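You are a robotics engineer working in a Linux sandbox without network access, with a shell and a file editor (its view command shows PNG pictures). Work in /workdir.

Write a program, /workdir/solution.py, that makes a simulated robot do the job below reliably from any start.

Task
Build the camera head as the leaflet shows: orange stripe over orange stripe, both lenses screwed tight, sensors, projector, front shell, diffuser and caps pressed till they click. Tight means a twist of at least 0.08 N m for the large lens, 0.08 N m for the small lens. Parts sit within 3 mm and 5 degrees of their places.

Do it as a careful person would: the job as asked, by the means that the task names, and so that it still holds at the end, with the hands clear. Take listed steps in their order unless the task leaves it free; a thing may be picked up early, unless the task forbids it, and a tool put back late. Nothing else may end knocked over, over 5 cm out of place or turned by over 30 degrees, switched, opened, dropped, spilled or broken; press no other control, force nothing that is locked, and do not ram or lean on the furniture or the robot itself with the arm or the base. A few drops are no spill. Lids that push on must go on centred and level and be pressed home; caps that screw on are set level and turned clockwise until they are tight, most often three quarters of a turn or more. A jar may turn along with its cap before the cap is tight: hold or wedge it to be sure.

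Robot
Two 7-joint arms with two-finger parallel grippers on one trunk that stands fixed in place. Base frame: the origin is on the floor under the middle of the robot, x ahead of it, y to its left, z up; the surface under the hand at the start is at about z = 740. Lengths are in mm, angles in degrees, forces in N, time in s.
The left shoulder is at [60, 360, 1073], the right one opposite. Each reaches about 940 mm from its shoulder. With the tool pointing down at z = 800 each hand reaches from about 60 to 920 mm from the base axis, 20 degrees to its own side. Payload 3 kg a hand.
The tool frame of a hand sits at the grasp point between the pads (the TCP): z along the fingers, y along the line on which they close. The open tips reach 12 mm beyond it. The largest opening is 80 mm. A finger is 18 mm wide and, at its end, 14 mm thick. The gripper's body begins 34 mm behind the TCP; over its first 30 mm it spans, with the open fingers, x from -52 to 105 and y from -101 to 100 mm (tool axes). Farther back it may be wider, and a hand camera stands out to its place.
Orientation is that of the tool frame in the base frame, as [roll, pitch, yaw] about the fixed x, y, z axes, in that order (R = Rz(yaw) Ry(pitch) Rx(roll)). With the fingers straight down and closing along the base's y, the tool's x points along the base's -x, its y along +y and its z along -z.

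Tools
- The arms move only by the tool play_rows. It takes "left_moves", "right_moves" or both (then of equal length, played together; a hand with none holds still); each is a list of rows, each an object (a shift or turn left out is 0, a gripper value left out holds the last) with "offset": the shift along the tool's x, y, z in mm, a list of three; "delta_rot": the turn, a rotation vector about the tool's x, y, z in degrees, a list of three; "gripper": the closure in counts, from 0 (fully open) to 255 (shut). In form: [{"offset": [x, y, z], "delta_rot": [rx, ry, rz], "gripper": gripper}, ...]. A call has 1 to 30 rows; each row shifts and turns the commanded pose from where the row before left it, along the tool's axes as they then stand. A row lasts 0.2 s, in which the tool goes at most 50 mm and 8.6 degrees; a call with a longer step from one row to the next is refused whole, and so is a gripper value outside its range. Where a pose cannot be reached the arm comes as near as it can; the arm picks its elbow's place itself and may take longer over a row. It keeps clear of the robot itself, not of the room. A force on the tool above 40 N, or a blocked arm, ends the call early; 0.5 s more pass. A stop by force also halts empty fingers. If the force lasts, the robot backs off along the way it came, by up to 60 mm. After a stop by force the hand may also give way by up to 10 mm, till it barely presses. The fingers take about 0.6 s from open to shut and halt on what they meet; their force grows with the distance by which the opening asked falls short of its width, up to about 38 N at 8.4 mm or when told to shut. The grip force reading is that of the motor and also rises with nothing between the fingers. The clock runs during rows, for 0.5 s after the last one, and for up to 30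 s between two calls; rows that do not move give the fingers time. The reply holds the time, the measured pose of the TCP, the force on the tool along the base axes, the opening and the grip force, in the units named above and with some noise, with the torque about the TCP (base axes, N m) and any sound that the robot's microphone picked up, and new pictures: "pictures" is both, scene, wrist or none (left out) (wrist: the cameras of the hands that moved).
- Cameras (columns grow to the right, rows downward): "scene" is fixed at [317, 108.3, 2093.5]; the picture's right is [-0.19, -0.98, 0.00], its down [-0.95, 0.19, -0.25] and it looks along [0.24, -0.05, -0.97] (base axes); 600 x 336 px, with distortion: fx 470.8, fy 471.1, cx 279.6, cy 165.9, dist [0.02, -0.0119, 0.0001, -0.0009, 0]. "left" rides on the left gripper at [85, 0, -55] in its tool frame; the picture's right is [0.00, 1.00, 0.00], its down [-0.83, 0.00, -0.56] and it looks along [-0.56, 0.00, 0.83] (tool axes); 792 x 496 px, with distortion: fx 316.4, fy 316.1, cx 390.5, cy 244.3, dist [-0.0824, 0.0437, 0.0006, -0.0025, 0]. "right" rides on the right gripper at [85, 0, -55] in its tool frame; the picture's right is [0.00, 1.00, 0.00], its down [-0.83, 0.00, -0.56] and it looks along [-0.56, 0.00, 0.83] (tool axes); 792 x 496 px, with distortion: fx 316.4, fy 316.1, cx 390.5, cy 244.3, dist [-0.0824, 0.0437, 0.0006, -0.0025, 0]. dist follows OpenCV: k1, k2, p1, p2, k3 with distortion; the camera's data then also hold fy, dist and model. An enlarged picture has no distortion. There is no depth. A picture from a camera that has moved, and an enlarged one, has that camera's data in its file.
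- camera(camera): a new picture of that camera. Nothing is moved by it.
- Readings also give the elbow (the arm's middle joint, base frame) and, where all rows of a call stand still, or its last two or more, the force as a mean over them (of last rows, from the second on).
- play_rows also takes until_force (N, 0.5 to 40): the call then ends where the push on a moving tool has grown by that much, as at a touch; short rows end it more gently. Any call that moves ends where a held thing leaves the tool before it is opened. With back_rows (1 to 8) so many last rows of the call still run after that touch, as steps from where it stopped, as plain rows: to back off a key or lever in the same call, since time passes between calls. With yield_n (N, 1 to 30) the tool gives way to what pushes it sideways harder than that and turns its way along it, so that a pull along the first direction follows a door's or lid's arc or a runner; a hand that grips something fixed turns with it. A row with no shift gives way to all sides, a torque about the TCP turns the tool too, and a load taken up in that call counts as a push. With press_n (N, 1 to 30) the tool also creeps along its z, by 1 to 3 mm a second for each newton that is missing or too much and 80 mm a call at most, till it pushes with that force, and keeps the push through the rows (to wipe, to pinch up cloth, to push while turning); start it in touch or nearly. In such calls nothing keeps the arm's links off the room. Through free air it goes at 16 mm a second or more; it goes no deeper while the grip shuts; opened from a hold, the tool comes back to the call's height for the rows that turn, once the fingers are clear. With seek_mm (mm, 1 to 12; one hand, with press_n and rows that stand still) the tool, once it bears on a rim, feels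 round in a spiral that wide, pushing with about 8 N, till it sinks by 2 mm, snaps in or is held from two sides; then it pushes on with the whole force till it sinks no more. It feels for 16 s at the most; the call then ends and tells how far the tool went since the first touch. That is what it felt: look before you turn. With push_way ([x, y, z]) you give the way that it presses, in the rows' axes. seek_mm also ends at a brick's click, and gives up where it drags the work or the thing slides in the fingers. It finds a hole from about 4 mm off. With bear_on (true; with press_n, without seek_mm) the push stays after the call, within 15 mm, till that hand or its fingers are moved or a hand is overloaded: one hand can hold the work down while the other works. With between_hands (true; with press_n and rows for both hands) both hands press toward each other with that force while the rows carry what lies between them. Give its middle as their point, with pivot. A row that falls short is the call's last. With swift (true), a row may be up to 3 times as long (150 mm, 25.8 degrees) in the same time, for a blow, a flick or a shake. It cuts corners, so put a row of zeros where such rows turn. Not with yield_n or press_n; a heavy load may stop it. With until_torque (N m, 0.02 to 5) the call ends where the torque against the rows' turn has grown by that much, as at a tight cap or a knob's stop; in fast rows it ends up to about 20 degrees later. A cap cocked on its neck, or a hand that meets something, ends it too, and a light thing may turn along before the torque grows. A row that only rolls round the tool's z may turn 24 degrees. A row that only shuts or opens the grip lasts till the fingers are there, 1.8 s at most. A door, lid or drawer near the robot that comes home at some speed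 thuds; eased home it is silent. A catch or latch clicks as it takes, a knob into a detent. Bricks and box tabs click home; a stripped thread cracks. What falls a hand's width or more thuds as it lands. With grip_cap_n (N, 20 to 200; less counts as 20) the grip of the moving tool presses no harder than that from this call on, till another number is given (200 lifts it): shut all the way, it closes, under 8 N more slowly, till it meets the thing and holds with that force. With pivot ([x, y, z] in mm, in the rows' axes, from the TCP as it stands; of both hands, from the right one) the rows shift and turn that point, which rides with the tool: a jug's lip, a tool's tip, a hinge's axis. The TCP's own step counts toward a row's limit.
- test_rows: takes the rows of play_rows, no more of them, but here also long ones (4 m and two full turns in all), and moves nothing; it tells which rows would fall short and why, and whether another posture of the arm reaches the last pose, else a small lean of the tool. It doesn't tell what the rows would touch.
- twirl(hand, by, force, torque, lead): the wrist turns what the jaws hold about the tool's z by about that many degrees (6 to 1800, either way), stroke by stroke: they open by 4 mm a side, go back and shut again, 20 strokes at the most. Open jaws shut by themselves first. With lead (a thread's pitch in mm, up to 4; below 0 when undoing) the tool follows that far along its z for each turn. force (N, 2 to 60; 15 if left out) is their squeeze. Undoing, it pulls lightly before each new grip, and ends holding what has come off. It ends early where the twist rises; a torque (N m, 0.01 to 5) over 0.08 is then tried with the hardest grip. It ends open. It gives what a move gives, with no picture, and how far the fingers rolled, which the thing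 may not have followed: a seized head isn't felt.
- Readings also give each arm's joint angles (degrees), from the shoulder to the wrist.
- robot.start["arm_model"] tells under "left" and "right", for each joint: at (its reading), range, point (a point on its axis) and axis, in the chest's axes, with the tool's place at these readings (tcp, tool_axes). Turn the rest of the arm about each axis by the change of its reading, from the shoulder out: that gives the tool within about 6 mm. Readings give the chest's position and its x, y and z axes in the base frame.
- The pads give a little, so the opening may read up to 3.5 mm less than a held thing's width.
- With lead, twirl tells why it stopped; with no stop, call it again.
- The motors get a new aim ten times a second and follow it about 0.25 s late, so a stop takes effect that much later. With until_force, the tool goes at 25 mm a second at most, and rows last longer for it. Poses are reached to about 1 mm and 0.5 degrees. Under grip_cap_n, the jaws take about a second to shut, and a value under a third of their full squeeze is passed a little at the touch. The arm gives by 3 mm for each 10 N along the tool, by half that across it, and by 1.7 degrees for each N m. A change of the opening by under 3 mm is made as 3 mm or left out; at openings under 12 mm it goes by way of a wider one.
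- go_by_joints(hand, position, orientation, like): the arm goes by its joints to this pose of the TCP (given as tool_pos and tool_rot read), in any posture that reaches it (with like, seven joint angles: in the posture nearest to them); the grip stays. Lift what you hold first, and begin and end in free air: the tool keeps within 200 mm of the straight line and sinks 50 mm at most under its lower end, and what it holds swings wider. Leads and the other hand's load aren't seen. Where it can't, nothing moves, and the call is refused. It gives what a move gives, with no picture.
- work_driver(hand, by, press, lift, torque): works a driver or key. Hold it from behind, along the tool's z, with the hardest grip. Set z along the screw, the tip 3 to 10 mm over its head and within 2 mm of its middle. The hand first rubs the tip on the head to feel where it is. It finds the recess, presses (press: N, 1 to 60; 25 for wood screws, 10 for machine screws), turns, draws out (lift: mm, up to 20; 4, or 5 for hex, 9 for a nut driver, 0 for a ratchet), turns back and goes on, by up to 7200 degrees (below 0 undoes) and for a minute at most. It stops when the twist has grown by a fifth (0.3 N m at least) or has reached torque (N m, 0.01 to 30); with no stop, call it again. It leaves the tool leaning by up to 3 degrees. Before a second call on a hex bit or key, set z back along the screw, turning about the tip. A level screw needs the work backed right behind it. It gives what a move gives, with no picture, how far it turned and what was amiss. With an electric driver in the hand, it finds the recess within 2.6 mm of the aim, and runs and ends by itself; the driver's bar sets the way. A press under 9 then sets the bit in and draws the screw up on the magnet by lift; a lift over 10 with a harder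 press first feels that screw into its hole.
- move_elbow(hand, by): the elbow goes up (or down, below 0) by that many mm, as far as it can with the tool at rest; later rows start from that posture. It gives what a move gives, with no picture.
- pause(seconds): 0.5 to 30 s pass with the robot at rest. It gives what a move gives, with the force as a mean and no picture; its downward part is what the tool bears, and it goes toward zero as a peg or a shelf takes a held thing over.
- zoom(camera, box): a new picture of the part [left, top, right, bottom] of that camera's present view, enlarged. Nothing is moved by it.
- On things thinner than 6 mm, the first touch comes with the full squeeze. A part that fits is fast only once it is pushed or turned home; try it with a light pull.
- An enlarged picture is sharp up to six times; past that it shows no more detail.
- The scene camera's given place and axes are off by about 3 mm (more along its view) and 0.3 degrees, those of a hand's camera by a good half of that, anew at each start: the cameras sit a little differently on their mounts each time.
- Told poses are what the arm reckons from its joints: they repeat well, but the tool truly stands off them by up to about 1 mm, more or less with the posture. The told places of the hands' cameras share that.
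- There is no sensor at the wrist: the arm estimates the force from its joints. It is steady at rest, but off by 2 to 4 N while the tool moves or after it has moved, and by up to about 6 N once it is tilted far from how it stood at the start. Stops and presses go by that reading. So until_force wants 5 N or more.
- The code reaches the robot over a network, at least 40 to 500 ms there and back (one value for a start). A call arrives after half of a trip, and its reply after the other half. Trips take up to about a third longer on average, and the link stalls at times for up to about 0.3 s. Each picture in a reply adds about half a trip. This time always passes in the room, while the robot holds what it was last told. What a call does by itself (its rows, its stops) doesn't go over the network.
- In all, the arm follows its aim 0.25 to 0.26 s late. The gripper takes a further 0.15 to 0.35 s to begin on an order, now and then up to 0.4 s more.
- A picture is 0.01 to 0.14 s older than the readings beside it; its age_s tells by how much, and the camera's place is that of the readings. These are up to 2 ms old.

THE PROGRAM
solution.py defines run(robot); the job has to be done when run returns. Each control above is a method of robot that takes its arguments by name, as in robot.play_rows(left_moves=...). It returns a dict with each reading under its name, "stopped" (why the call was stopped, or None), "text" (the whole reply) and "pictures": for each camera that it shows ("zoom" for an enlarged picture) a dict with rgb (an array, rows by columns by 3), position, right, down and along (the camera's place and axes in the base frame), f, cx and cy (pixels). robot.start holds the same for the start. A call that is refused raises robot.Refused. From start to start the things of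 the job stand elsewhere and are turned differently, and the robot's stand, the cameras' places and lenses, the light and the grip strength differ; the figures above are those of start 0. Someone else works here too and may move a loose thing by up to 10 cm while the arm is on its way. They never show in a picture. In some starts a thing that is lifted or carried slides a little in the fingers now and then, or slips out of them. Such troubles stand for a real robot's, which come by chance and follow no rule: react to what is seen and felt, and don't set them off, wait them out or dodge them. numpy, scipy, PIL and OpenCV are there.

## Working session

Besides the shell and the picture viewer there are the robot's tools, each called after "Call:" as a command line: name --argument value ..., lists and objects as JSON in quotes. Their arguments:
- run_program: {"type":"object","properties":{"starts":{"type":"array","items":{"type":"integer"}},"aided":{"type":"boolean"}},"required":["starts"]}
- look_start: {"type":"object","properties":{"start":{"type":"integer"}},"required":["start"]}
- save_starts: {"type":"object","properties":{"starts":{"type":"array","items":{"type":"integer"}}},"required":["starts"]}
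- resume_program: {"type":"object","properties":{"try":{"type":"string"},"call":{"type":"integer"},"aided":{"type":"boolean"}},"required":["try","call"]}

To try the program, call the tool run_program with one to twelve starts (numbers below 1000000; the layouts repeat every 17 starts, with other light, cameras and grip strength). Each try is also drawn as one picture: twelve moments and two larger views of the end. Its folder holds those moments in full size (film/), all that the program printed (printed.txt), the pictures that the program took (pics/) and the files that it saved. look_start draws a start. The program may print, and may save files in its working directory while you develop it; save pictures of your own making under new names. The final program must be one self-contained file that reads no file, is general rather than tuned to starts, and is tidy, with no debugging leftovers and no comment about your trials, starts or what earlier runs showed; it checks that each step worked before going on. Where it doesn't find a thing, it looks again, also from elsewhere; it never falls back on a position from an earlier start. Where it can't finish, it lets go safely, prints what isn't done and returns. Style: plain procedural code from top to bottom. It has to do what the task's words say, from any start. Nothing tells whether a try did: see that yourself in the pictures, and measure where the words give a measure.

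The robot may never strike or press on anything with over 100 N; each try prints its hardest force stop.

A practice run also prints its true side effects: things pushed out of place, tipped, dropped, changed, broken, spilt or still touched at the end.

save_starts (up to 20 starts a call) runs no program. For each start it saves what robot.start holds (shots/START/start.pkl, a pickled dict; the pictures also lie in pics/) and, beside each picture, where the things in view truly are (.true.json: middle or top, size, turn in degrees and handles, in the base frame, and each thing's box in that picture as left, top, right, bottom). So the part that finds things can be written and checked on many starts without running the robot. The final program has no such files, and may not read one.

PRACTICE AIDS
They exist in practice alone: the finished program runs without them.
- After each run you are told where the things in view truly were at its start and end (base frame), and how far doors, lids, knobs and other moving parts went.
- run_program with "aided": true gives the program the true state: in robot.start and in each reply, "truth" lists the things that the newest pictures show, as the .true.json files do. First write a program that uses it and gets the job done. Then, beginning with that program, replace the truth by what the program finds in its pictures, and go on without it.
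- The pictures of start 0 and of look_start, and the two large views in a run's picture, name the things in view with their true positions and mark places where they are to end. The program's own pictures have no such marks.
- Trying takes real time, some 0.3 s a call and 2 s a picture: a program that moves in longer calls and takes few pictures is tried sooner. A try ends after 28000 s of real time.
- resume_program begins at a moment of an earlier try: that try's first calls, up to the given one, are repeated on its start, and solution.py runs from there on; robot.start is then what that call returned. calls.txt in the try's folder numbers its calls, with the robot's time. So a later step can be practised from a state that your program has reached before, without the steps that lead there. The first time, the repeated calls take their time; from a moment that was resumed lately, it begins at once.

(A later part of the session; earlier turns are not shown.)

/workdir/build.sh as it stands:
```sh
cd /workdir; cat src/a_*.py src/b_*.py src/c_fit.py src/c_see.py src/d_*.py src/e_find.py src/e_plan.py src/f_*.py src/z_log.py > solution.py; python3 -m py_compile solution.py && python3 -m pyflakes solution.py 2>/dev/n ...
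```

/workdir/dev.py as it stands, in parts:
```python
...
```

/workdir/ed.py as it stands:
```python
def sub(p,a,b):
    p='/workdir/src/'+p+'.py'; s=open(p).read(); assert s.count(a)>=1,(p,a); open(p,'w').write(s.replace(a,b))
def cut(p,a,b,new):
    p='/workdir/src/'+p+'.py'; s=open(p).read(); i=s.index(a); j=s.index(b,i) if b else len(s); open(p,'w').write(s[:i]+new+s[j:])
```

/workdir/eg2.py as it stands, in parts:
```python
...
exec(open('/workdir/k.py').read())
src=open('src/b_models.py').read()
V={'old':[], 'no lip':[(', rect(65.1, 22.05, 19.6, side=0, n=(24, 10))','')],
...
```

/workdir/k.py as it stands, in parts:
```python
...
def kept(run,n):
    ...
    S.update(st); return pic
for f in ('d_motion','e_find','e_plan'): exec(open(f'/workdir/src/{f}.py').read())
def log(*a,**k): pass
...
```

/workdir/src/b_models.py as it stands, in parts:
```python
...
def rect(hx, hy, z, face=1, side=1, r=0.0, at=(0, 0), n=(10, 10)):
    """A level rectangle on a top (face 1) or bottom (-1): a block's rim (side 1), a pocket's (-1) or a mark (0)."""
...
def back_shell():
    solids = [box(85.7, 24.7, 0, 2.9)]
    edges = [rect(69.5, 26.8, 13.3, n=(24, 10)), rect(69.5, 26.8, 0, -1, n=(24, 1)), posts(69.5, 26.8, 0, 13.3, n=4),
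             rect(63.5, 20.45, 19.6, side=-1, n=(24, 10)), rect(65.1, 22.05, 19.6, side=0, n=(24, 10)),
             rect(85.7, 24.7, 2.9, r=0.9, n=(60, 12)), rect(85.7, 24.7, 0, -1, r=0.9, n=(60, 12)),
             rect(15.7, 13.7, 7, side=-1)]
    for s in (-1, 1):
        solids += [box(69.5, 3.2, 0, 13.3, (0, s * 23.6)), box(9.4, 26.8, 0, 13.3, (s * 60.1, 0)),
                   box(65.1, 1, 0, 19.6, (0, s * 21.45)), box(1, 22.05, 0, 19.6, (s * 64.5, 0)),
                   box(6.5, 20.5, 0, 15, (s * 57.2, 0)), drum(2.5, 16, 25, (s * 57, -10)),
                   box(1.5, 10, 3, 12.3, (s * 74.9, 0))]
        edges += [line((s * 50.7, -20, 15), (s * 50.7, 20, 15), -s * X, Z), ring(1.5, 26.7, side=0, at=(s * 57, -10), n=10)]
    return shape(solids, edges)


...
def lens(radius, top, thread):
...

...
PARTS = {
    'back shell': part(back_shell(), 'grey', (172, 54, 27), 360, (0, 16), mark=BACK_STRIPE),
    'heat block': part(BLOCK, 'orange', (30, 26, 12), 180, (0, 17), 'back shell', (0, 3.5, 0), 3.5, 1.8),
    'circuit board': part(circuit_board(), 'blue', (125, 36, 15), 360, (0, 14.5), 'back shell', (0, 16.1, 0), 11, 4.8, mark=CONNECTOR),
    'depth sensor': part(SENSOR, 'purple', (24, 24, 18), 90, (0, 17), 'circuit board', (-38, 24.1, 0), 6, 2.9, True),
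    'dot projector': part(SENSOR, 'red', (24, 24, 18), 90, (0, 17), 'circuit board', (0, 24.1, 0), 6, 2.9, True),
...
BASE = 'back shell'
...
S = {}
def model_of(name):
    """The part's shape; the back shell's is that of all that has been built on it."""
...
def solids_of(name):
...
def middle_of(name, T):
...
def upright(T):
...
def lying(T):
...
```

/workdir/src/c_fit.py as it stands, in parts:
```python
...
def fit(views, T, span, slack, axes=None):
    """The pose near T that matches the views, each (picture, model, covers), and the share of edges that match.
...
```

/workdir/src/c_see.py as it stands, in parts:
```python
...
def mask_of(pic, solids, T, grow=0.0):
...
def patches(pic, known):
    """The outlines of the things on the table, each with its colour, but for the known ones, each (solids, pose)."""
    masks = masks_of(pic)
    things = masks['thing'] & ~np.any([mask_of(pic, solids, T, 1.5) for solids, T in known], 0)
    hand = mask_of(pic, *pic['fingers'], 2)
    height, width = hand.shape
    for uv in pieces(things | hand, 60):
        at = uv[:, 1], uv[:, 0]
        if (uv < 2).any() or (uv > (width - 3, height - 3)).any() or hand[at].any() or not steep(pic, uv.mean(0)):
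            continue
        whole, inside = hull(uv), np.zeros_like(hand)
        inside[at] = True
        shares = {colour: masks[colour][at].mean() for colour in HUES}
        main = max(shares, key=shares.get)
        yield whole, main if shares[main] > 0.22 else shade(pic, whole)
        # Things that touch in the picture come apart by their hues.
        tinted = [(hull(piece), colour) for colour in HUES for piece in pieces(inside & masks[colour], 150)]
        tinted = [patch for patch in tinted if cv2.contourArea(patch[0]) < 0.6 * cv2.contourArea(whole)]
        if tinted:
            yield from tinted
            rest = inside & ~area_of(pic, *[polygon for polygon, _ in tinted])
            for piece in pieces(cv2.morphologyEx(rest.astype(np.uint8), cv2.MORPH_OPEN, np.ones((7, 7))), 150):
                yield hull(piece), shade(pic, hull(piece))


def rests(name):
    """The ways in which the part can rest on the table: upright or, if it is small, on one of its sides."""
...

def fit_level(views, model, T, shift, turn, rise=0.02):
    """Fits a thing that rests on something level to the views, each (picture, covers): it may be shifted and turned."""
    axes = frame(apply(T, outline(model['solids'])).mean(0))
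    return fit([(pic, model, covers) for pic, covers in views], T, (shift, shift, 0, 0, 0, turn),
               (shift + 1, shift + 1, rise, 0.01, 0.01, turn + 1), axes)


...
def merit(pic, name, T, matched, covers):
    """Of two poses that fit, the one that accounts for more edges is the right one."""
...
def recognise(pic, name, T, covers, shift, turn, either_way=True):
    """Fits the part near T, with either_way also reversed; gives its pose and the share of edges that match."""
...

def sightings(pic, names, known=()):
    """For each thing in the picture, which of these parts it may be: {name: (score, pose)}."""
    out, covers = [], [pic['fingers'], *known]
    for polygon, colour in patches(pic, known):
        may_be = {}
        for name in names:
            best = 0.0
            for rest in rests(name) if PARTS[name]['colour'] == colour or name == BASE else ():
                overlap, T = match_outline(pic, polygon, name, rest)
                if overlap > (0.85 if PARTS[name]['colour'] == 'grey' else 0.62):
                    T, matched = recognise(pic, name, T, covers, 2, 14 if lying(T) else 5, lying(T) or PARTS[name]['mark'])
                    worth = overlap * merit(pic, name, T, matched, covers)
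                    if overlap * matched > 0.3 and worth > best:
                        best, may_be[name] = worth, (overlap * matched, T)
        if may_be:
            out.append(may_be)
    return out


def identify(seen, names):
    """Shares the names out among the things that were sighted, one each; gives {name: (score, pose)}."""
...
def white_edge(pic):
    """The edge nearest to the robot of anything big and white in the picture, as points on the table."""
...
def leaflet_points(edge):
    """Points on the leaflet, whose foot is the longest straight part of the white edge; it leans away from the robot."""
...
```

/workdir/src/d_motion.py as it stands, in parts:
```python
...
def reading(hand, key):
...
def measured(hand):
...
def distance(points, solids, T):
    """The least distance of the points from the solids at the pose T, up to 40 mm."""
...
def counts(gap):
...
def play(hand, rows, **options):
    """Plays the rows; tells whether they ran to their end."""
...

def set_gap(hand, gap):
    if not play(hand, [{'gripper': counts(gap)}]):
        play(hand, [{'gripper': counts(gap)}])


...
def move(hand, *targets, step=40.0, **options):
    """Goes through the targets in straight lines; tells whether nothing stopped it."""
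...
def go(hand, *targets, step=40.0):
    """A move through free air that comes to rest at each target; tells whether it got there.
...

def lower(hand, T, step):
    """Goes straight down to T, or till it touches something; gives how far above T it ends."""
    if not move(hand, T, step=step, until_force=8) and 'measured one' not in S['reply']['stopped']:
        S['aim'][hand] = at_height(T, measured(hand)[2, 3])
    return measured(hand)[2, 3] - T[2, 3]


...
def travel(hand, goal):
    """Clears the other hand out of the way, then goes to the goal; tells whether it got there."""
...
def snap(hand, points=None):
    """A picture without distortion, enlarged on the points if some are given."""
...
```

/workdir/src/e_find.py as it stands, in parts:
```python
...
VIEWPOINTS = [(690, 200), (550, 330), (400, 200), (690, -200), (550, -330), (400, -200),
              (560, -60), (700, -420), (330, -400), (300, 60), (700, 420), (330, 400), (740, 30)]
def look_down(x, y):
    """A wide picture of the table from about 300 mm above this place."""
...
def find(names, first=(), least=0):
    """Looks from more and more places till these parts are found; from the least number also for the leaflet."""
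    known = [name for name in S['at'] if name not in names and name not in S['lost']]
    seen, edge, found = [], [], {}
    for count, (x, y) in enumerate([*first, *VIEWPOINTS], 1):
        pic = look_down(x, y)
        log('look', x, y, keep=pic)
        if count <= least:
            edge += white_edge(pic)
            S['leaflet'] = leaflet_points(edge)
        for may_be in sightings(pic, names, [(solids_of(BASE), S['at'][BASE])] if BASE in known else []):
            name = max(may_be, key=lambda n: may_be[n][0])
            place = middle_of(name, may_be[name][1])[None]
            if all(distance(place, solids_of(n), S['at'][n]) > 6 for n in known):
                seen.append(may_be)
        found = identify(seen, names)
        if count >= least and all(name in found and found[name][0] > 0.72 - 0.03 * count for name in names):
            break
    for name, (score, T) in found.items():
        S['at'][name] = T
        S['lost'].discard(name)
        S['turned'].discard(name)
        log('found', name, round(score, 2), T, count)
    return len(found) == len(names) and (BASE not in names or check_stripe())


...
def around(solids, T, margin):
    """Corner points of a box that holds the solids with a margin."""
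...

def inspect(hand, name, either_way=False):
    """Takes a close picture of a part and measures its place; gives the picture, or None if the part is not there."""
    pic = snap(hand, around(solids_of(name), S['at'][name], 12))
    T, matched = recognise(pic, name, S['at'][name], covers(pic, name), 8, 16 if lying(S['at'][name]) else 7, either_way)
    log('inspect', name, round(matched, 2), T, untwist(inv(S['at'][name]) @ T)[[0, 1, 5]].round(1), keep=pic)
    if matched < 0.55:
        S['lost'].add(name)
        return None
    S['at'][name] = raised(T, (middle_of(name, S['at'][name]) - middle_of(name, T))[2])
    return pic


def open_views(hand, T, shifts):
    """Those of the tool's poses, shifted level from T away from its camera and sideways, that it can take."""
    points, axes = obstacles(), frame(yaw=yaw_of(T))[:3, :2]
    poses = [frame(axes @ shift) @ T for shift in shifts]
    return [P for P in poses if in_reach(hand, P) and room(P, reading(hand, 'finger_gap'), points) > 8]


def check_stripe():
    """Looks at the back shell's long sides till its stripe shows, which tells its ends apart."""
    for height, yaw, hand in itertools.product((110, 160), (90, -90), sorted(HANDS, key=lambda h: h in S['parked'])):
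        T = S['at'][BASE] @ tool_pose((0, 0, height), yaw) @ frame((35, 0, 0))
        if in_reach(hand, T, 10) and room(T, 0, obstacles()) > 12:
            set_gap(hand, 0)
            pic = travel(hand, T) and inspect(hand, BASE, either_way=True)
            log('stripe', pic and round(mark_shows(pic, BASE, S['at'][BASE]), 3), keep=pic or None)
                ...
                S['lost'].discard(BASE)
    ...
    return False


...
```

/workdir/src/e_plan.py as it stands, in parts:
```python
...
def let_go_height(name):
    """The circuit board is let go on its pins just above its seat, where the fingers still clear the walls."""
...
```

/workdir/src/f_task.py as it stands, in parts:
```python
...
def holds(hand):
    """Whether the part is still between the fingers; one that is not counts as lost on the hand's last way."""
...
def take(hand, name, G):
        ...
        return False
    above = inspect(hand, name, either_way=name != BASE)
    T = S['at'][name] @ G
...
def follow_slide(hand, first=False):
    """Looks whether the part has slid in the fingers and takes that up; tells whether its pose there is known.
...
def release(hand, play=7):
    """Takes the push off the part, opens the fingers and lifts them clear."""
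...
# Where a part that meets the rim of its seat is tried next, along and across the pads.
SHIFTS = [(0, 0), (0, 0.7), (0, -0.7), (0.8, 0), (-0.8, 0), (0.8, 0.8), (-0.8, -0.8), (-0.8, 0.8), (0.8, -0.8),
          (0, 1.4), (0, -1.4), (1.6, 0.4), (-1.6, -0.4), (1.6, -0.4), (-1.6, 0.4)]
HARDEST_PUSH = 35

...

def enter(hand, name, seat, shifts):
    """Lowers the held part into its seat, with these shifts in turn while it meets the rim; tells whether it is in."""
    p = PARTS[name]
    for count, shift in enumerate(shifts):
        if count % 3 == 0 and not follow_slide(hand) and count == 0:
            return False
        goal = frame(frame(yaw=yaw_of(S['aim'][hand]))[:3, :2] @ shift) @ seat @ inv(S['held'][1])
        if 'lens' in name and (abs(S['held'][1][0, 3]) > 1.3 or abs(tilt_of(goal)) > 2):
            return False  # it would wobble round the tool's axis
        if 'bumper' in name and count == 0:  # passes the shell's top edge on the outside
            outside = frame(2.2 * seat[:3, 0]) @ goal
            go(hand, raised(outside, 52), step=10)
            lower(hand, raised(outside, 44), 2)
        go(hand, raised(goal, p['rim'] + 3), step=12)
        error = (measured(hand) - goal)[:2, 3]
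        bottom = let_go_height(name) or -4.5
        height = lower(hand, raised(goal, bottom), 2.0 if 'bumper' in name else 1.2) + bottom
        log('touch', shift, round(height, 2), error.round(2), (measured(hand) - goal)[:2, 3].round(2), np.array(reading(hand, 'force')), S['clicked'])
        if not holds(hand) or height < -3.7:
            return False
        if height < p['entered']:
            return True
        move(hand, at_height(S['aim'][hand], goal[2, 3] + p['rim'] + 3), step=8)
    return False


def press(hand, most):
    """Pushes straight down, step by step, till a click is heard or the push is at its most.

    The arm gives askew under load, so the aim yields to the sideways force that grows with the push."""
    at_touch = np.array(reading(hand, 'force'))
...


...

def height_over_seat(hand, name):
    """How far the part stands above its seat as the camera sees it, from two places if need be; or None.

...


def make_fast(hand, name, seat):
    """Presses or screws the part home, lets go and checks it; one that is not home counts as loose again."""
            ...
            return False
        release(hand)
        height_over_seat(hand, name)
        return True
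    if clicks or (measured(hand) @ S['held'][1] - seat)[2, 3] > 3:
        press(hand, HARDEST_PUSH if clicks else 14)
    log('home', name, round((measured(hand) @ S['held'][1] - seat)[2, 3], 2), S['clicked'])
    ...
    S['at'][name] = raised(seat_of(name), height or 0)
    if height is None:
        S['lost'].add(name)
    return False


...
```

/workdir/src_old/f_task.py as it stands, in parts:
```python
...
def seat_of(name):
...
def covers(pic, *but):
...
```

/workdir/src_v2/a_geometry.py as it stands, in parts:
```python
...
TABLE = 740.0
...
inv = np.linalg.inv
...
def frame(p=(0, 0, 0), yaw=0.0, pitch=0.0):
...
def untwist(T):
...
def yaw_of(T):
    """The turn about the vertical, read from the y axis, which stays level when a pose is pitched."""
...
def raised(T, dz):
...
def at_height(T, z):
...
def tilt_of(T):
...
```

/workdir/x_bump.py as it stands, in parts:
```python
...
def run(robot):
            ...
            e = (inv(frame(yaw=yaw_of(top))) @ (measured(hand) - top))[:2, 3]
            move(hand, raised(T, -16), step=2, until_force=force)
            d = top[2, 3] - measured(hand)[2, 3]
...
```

```bash
cd /workdir && python3 - <<'EOF'
from ed import *
sub('b_models',""", n=(24, 10)), rect(65.1, 22.05, 19.6, side=0, n=(24, 10)),
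             rect(85.7, 24.7, 2.9, r=0.9, n=(60, 12)), rect(85.7, 24.7, 0, -1, r=0.9, n=(60, 12)),
             rect(15.7, 13.7, 7, side=-1)]""",""", n=(24, 10)), rect(15.7, 13.7, 7, side=-1),
             rect(85.7, 24.7, 2.9, r=0.9, n=(60, 12)), rect(85.7, 24.7, 0, -1, r=0.9, n=(60, 12))]""")
sub('c_see','def fit_level(views, model, T, shift, turn, rise=0.02):','def fit_level(views, model, T, shift, turn, rise=0.002):')
sub('c_see','def sightings(','''def recognise_any_rest(pic, name, T, covers):
    """Fits the part near T in all the ways in which it can rest on the table; gives the best as recognise does."""
    place = (*middle_of(name, T)[:2], TABLE)
    fits = [recognise(pic, name, frame(place, yaw) @ rest, covers, 6, 12, upright(rest)) for rest in rests(name)
            for yaw in range(0, min(PARTS[name]['turn'], 180) or 1 if upright(rest) else 360, 20)]
    return max(fits, key=lambda f: merit(pic, name, *f, covers))


def sightings(''')
cut('e_find','def inspect(','def open_views','''def inspect(hand, name, any_way=False):
    """Takes a close picture of a part and measures its place; gives the picture, or None if the part is not there.

    With any_way it may also rest in another way than was thought."""
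    T = S['at'][name]
    pic = snap(hand, around(solids_of(name), T, 12))
    hiding = covers(pic, name)
    best = recognise(pic, name, T, hiding, 8, 16 if lying(T) else 7, any_way)
    if any_way and best[1] < 0.8 and PARTS[name]['size'][0] < 100:
        second = recognise_any_rest(pic, name, T, hiding)
        log('any rest', round(best[1], 2), round(second[1], 2), second[0])
        best = second if merit(pic, name, *second, hiding) > 1.1 * merit(pic, name, *best, hiding) else best
    log('inspect', name, round(best[1], 2), best[0], untwist(inv(T) @ best[0])[[0, 1, 5]].round(1), keep=pic)
    if best[1] < 0.55:
        S['lost'].add(name)
        return None
    S['at'][name] = best[0]
    return pic


''')
sub('e_find','inspect(hand, BASE, either_way=True)','inspect(hand, BASE, any_way=True)')
sub('f_task','inspect(hand, name, either_way=name != BASE)','inspect(hand, name, any_way=name != BASE)')
cut('e_find',"    known = [name for name in S['at'] if","        found = identify(",'''    known = [(solids_of(name), T) for name, T in S['at'].items() if name not in names and name not in S['lost']]
    seen, edge, found = [], [], {}
    for count, (x, y) in enumerate([*first, *VIEWPOINTS], 1):
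        pic = look_down(x, y)
        log('look', x, y, keep=pic)
        if count <= least:
            edge += white_edge(pic)
            S['leaflet'] = leaflet_points(edge)
        for may_be in sightings(pic, names, known):
            name = max(may_be, key=lambda n: may_be[n][0])
            if all(distance(middle_of(name, may_be[name][1])[None], *thing) > 4 for thing in known):
                seen.append(may_be)
''')
sub('c_see','mask_of(pic, solids, T, 1.5) for solids, T in known','mask_of(pic, solids, T, 2) for solids, T in known')

sub('d_motion','''def set_gap(hand, gap):
    if not play(hand, [{'gripper': counts(gap)}]):
        play(hand, [{'gripper': counts(gap)}])''','''def set_gap(hand, gap, most_squeeze=200):
    for _ in range(2):
        if play(hand, [{'gripper': counts(gap)}], grip_cap_n=most_squeeze):
            return''')
sub('d_motion','def lower(hand, T, step):','def lower(hand, T, step, force=8):')
sub('d_motion','until_force=8)','until_force=force)')
cut('f_task','SHIFTS = [','HARDEST_PUSH','''SHIFTS = np.array(sorted(itertools.product((0, 0.8, -0.8, 1.6, -1.6), (0, 0.7, -0.7, 1.4, -1.4)), key=norm)[:17])
''')
cut('f_task','def enter(','def press(','''def enter(hand, name, seat, shifts):
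    """Lowers the held part into its seat, with these shifts in turn while it meets the rim; tells whether it is in."""
    p, rubber = PARTS[name], 'bumper' in name
    if rubber:  # its slot is a close fit, and narrows in a hard grip
        shifts = shifts * (0.75, 0.55)
        set_gap(hand, 0, 20)
    for count, shift in enumerate(shifts):
        if count % 3 == 0 and not follow_slide(hand) and count == 0:
            return False
        goal = frame(frame(yaw=yaw_of(S['aim'][hand]))[:3, :2] @ shift) @ seat @ inv(S['held'][1])
        if 'lens' in name and (abs(S['held'][1][0, 3]) > 1.3 or abs(tilt_of(goal)) > 2):
            return False  # it would wobble round the tool's axis
        if rubber and count == 0:  # passes the shell's top edge on the outside
            outside = frame(2.2 * seat[:3, 0]) @ goal
            go(hand, raised(outside, 52), step=10)
            lower(hand, raised(outside, 44), 2)
        go(hand, raised(goal, p['rim'] + 3), step=12)
        error = (measured(hand) - goal)[:2, 3]  # log
        bottom = let_go_height(name) or -4.5
        height = lower(hand, raised(goal, bottom), *((2.0, 14) if rubber else (1.2, 8))) + bottom
        log('touch', tuple(shift.round(2).tolist()), round(height, 2), error.round(2), (measured(hand) - goal)[:2, 3].round(2), np.array(reading(hand, 'force')), S['clicked'])
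        if not holds(hand) or height < -3.7:
            return False
        if height < p['entered']:
            return True
        move(hand, at_height(S['aim'][hand], goal[2, 3] + p['rim'] + 3), step=8)
    return False


''')
cut('f_task','def height_over_seat(','def make_fast(','''def picture_of_seat(hand, name):
    """A picture of the assembly with this part in it, and all that may hide the rest of the assembly there."""
    pic = snap(hand, np.vstack([around(solids_of(BASE), S['at'][BASE], 12), around(solids_of(name), seat_of(name), 8)]))
    return pic, covers(pic, BASE) + [(solids_of(name), seat_of(name))]


def follow_turn(hand, name):
    """Measures the assembly anew, as it may have turned along with this lens."""
    views = [picture_of_seat(hand, name)]
    guesses = [seat_of(name, turn) @ inv(PARTS[name]['seat']) for turn in range(0, -41, -8)]
    T, matched = max((fit_level(views, model_of(BASE), T, 6, 5) for T in guesses), key=lambda f: f[1])
    log('turned', round(matched, 2), T, keep=views[0][0])
    if matched > 0.55:
        S['at'][BASE] = T
    else:
        S['lost'].add(BASE)


def height_over_seat(hand, name):
    """How far the part stands above its seat as the camera sees it, from several places if need be; or None.

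    The assembly is measured in the same picture, so that the camera's own errors cancel."""
    looks = open_views(hand, raised(S['aim'][hand], 10), [(40, 0), (0, 50), (0, -50), (-40, 0)])
    for look in [None, *looks[:2]]:
        if look is not None:
            travel(hand, look)
        pic, hiding = picture_of_seat(hand, name)
        reach = 1.5 if look is None else 4
        seat = fit_level([(pic, hiding)], model_of(BASE), S['at'][BASE], reach, reach)[0] @ PARTS[name]['seat']
        fits = [fit([(pic, model_of(name), covers(pic, name))], raised(seat, z), (0, 0, 3.5, 0, 0, 0), (0.3, 0.3, 9, 0.1, 0.1, 0.1))
                for z in np.arange(0, PARTS[name]['rim'] + 3, 5)]
        T, matched = max(fits, key=lambda f: f[1])
        log('seated', name, round(matched, 2), untwist(inv(seat) @ T)[2].round(2), keep=pic)
        if matched > 0.62:
            return (T - seat)[2, 3]
    return None


''')
sub('f_task','''        release(hand)
        height_over_seat(hand, name)
        return True''','''        release(hand)
        follow_turn(hand, name)
        return True''')
sub('f_task','press(hand, HARDEST_PUSH if clicks else 14)','press(hand, HARDEST_PUSH if clicks else 20)')
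sub('f_task',"""    if height is None:
        S['lost'].add(name)
    return False""","""    if height is None:
        S['lost'] |= {BASE, name}
    return False""")
EOF
sh build.sh; cat > rg3.py <<'EOF'
import sys,glob,re
argv=sys.argv; sys.argv=['x']; __name__='lib'
exec(open('/workdir/k.py').read())
exec(open('/workdir/src/f_task.py').read())
for d in (sorted(glob.glob('runs/031_start*'))+glob.glob('runs/028_start*'))[int(argv[1])::2]:
    out=[]; base=None
    for l in open(d+'/log.txt'):
        m=re.search(r'inspect back shell (\S+) \((\S+) (\S+) (\S+) y(\S+)\)',l)
        if m: base=frame([float(m[2]),float(m[3]),740],float(m[5]))
        m=re.search(r'seated (.*?) (\d\S+) (\S+) (\S+) .*#(\d+)',l)
        if m and 'lens' not in m[1] and not PARTS[m[1]]['clicks']:
            name=m[1]; pic=kept(d[5:],m[5]); S['at'][BASE]=base; res=[]
            seat0=PARTS[name]['seat'].copy()
            for low in (0,4):
                PARTS[name]['seat']=raised(seat0,-low)
                hiding=covers(pic,BASE)+[(solids_of(name),seat_of(name))]
                seat=fit_level([(pic,hiding)],model_of(BASE),base,1.5,1.5)[0]@PARTS[name]['seat']
                fits=[fit([(pic,model_of(name),covers(pic,name))],raised(seat,z),(0,0,3.5,0,0,0),(.3,.3,9,.1,.1,.1)) for z in np.arange(0,PARTS[name]['rim']+3,5)]
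                T,s=max(fits,key=lambda f:f[1]); res.append(f'{s:.2f}/{(T-seat)[2,3]:.1f}')
            PARTS[name]['seat']=seat0; out.append(name[:2]+' '+'|'.join(res))
        m=re.search(r'inspect (.*?) (\d\S+) \(.*#(\d+)',l)
        if m and PARTS[m[1]]['size'][0]<100 and (float(m[2])<.85):
            name=m[1]; pic=kept(d[5:],m[3]); T=S['at'][name]; h=covers(pic,name)
            a=recognise(pic,name,T,h,8,16 if lying(T) else 7); b=recognise_any_rest(pic,name,T,h)
            if merit(pic,name,*b,h)>1.1*merit(pic,name,*a,h) or a[1]<.6: out.append(f'[{name} #{m[3]} {a[1]:.2f} z{a[0][2,2]:.0f} -> {b[1]:.2f} z{b[0][2,2]:.0f}]')
    print(d[-3:],' '.join(out[:9]),flush=True)
EOF
(python3 rg3.py 0 > /tmp/e0.txt &  python3 rg3.py 1 > /tmp/e1.txt; wait); cat /tmp/e0.txt /tmp/e1.txt
```

```text
136 he 0.98/0.7|0.98/4.7 ci 0.86/0.1|0.86/4.1 ci 0.87/0.2|0.87/4.2 fi 0.96/-0.7|0.98/3.5 fi 1.00/-0.9|1.00/3.2 se 1.00/0.3|1.00/4.3
138 he 0.84/1.4|0.84/5.3 ci 0.86/0.2|0.86/4.2 fi 0.95/0.0|0.95/4.0 fi 0.98/-0.4|0.98/3.6 se 1.00/0.6|1.00/4.6
141 he 0.84/0.2|0.84/4.2
145 he 0.99/0.3|0.99/4.3 ci 0.87/0.3|0.87/4.3 fi 1.00/-0.1|1.00/3.9 se 1.00/0.1|1.00/4.1
148 he 0.94/0.7|0.94/4.7 ci 0.92/0.2|0.92/4.1 ci 0.93/-0.1|0.93/3.9
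151 he 0.98/0.3|0.98/4.3 ci 0.85/0.7|0.85/4.7 fi 1.00/0.1|1.00/4.1 se 0.85/0.1|0.85/4.1
139 he 0.79/0.7|0.84/4.6 ci 0.86/0.9|0.86/4.9 fi 0.90/0.5|0.90/4.5 se 1.00/0.3|1.00/4.2
137 he 0.95/0.6|0.95/4.6 ci 0.87/0.1|0.87/4.1 fi 1.00/-0.7|1.00/3.3 se 0.90/0.4|0.90/4.4
140 he 0.93/0.9|0.93/4.9 ci 0.85/0.1|0.85/4.1 fi 1.00/-0.3|1.00/3.7 se 0.91/-0.2|0.91/3.8
144 he 0.97/0.7|0.97/4.7 ci 0.88/0.3|0.88/4.3 fi 0.92/0.3|0.94/4.3 se 0.93/0.1|0.93/4.1
146 he 0.88/0.4|0.88/4.4 ci 0.94/0.1|0.94/4.1 [small lens #34 0.20 z-0 -> 0.24 z-0] fi 1.00/-0.6|1.00/3.4 se 1.00/-0.2|1.00/3.8
149 he 0.93/0.9|0.93/4.9 ci 0.87/0.1|0.87/4.1 ci 0.90/-0.1|0.90/3.9
152 he 0.95/1.0|0.95/5.0 ci 0.89/0.4|0.89/4.4 fi 1.00/-0.0|1.00/4.0 fi 0.98/0.3|0.98/4.3 se 0.96/-0.7|0.96/3.3 [diffuser #101 0.55 z-1 -> 0.80 z0] [diffuser #103 0.52 z-1 -> 0.81 z0] [diffuser #105 0.55 z-1 -> 0.82 z0] [diffuser #107 0.48 z1 -> 0.81 z0]
142 he 0.95/0.6|0.95/4.6 ci 0.87/0.3|0.87/4.3 fi 0.85/-0.1|0.85/4.0 se 0.86/-0.6|0.88/3.4
```

```bash
cd /workdir && cat > t141.py <<'EOF'
import sys
sys.argv=['x']; __name__='lib'
exec(open('/workdir/k.py').read())
for n in (22,23,24,25):
    pic=kept('031_start141',n); names=['circuit board']
    known=[(solids_of(name),T) for name,T in S['at'].items() if name not in names and name not in S['lost']]
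    print(n,[(round(m[names[0]][0],2),m[names[0]][1][:2,3].round(),round(yaw_of(m[names[0]][1]))) for m in sightings(pic,names,known)])
EOF
python3 t141.py
```

```text
22 [(np.float64(0.88), array([516., -58.]), -111)]
23 [(np.float64(0.83), array([515., -58.]), -111)]
24 [(np.float64(0.8), array([516., -57.]), -111)]
25 []
```

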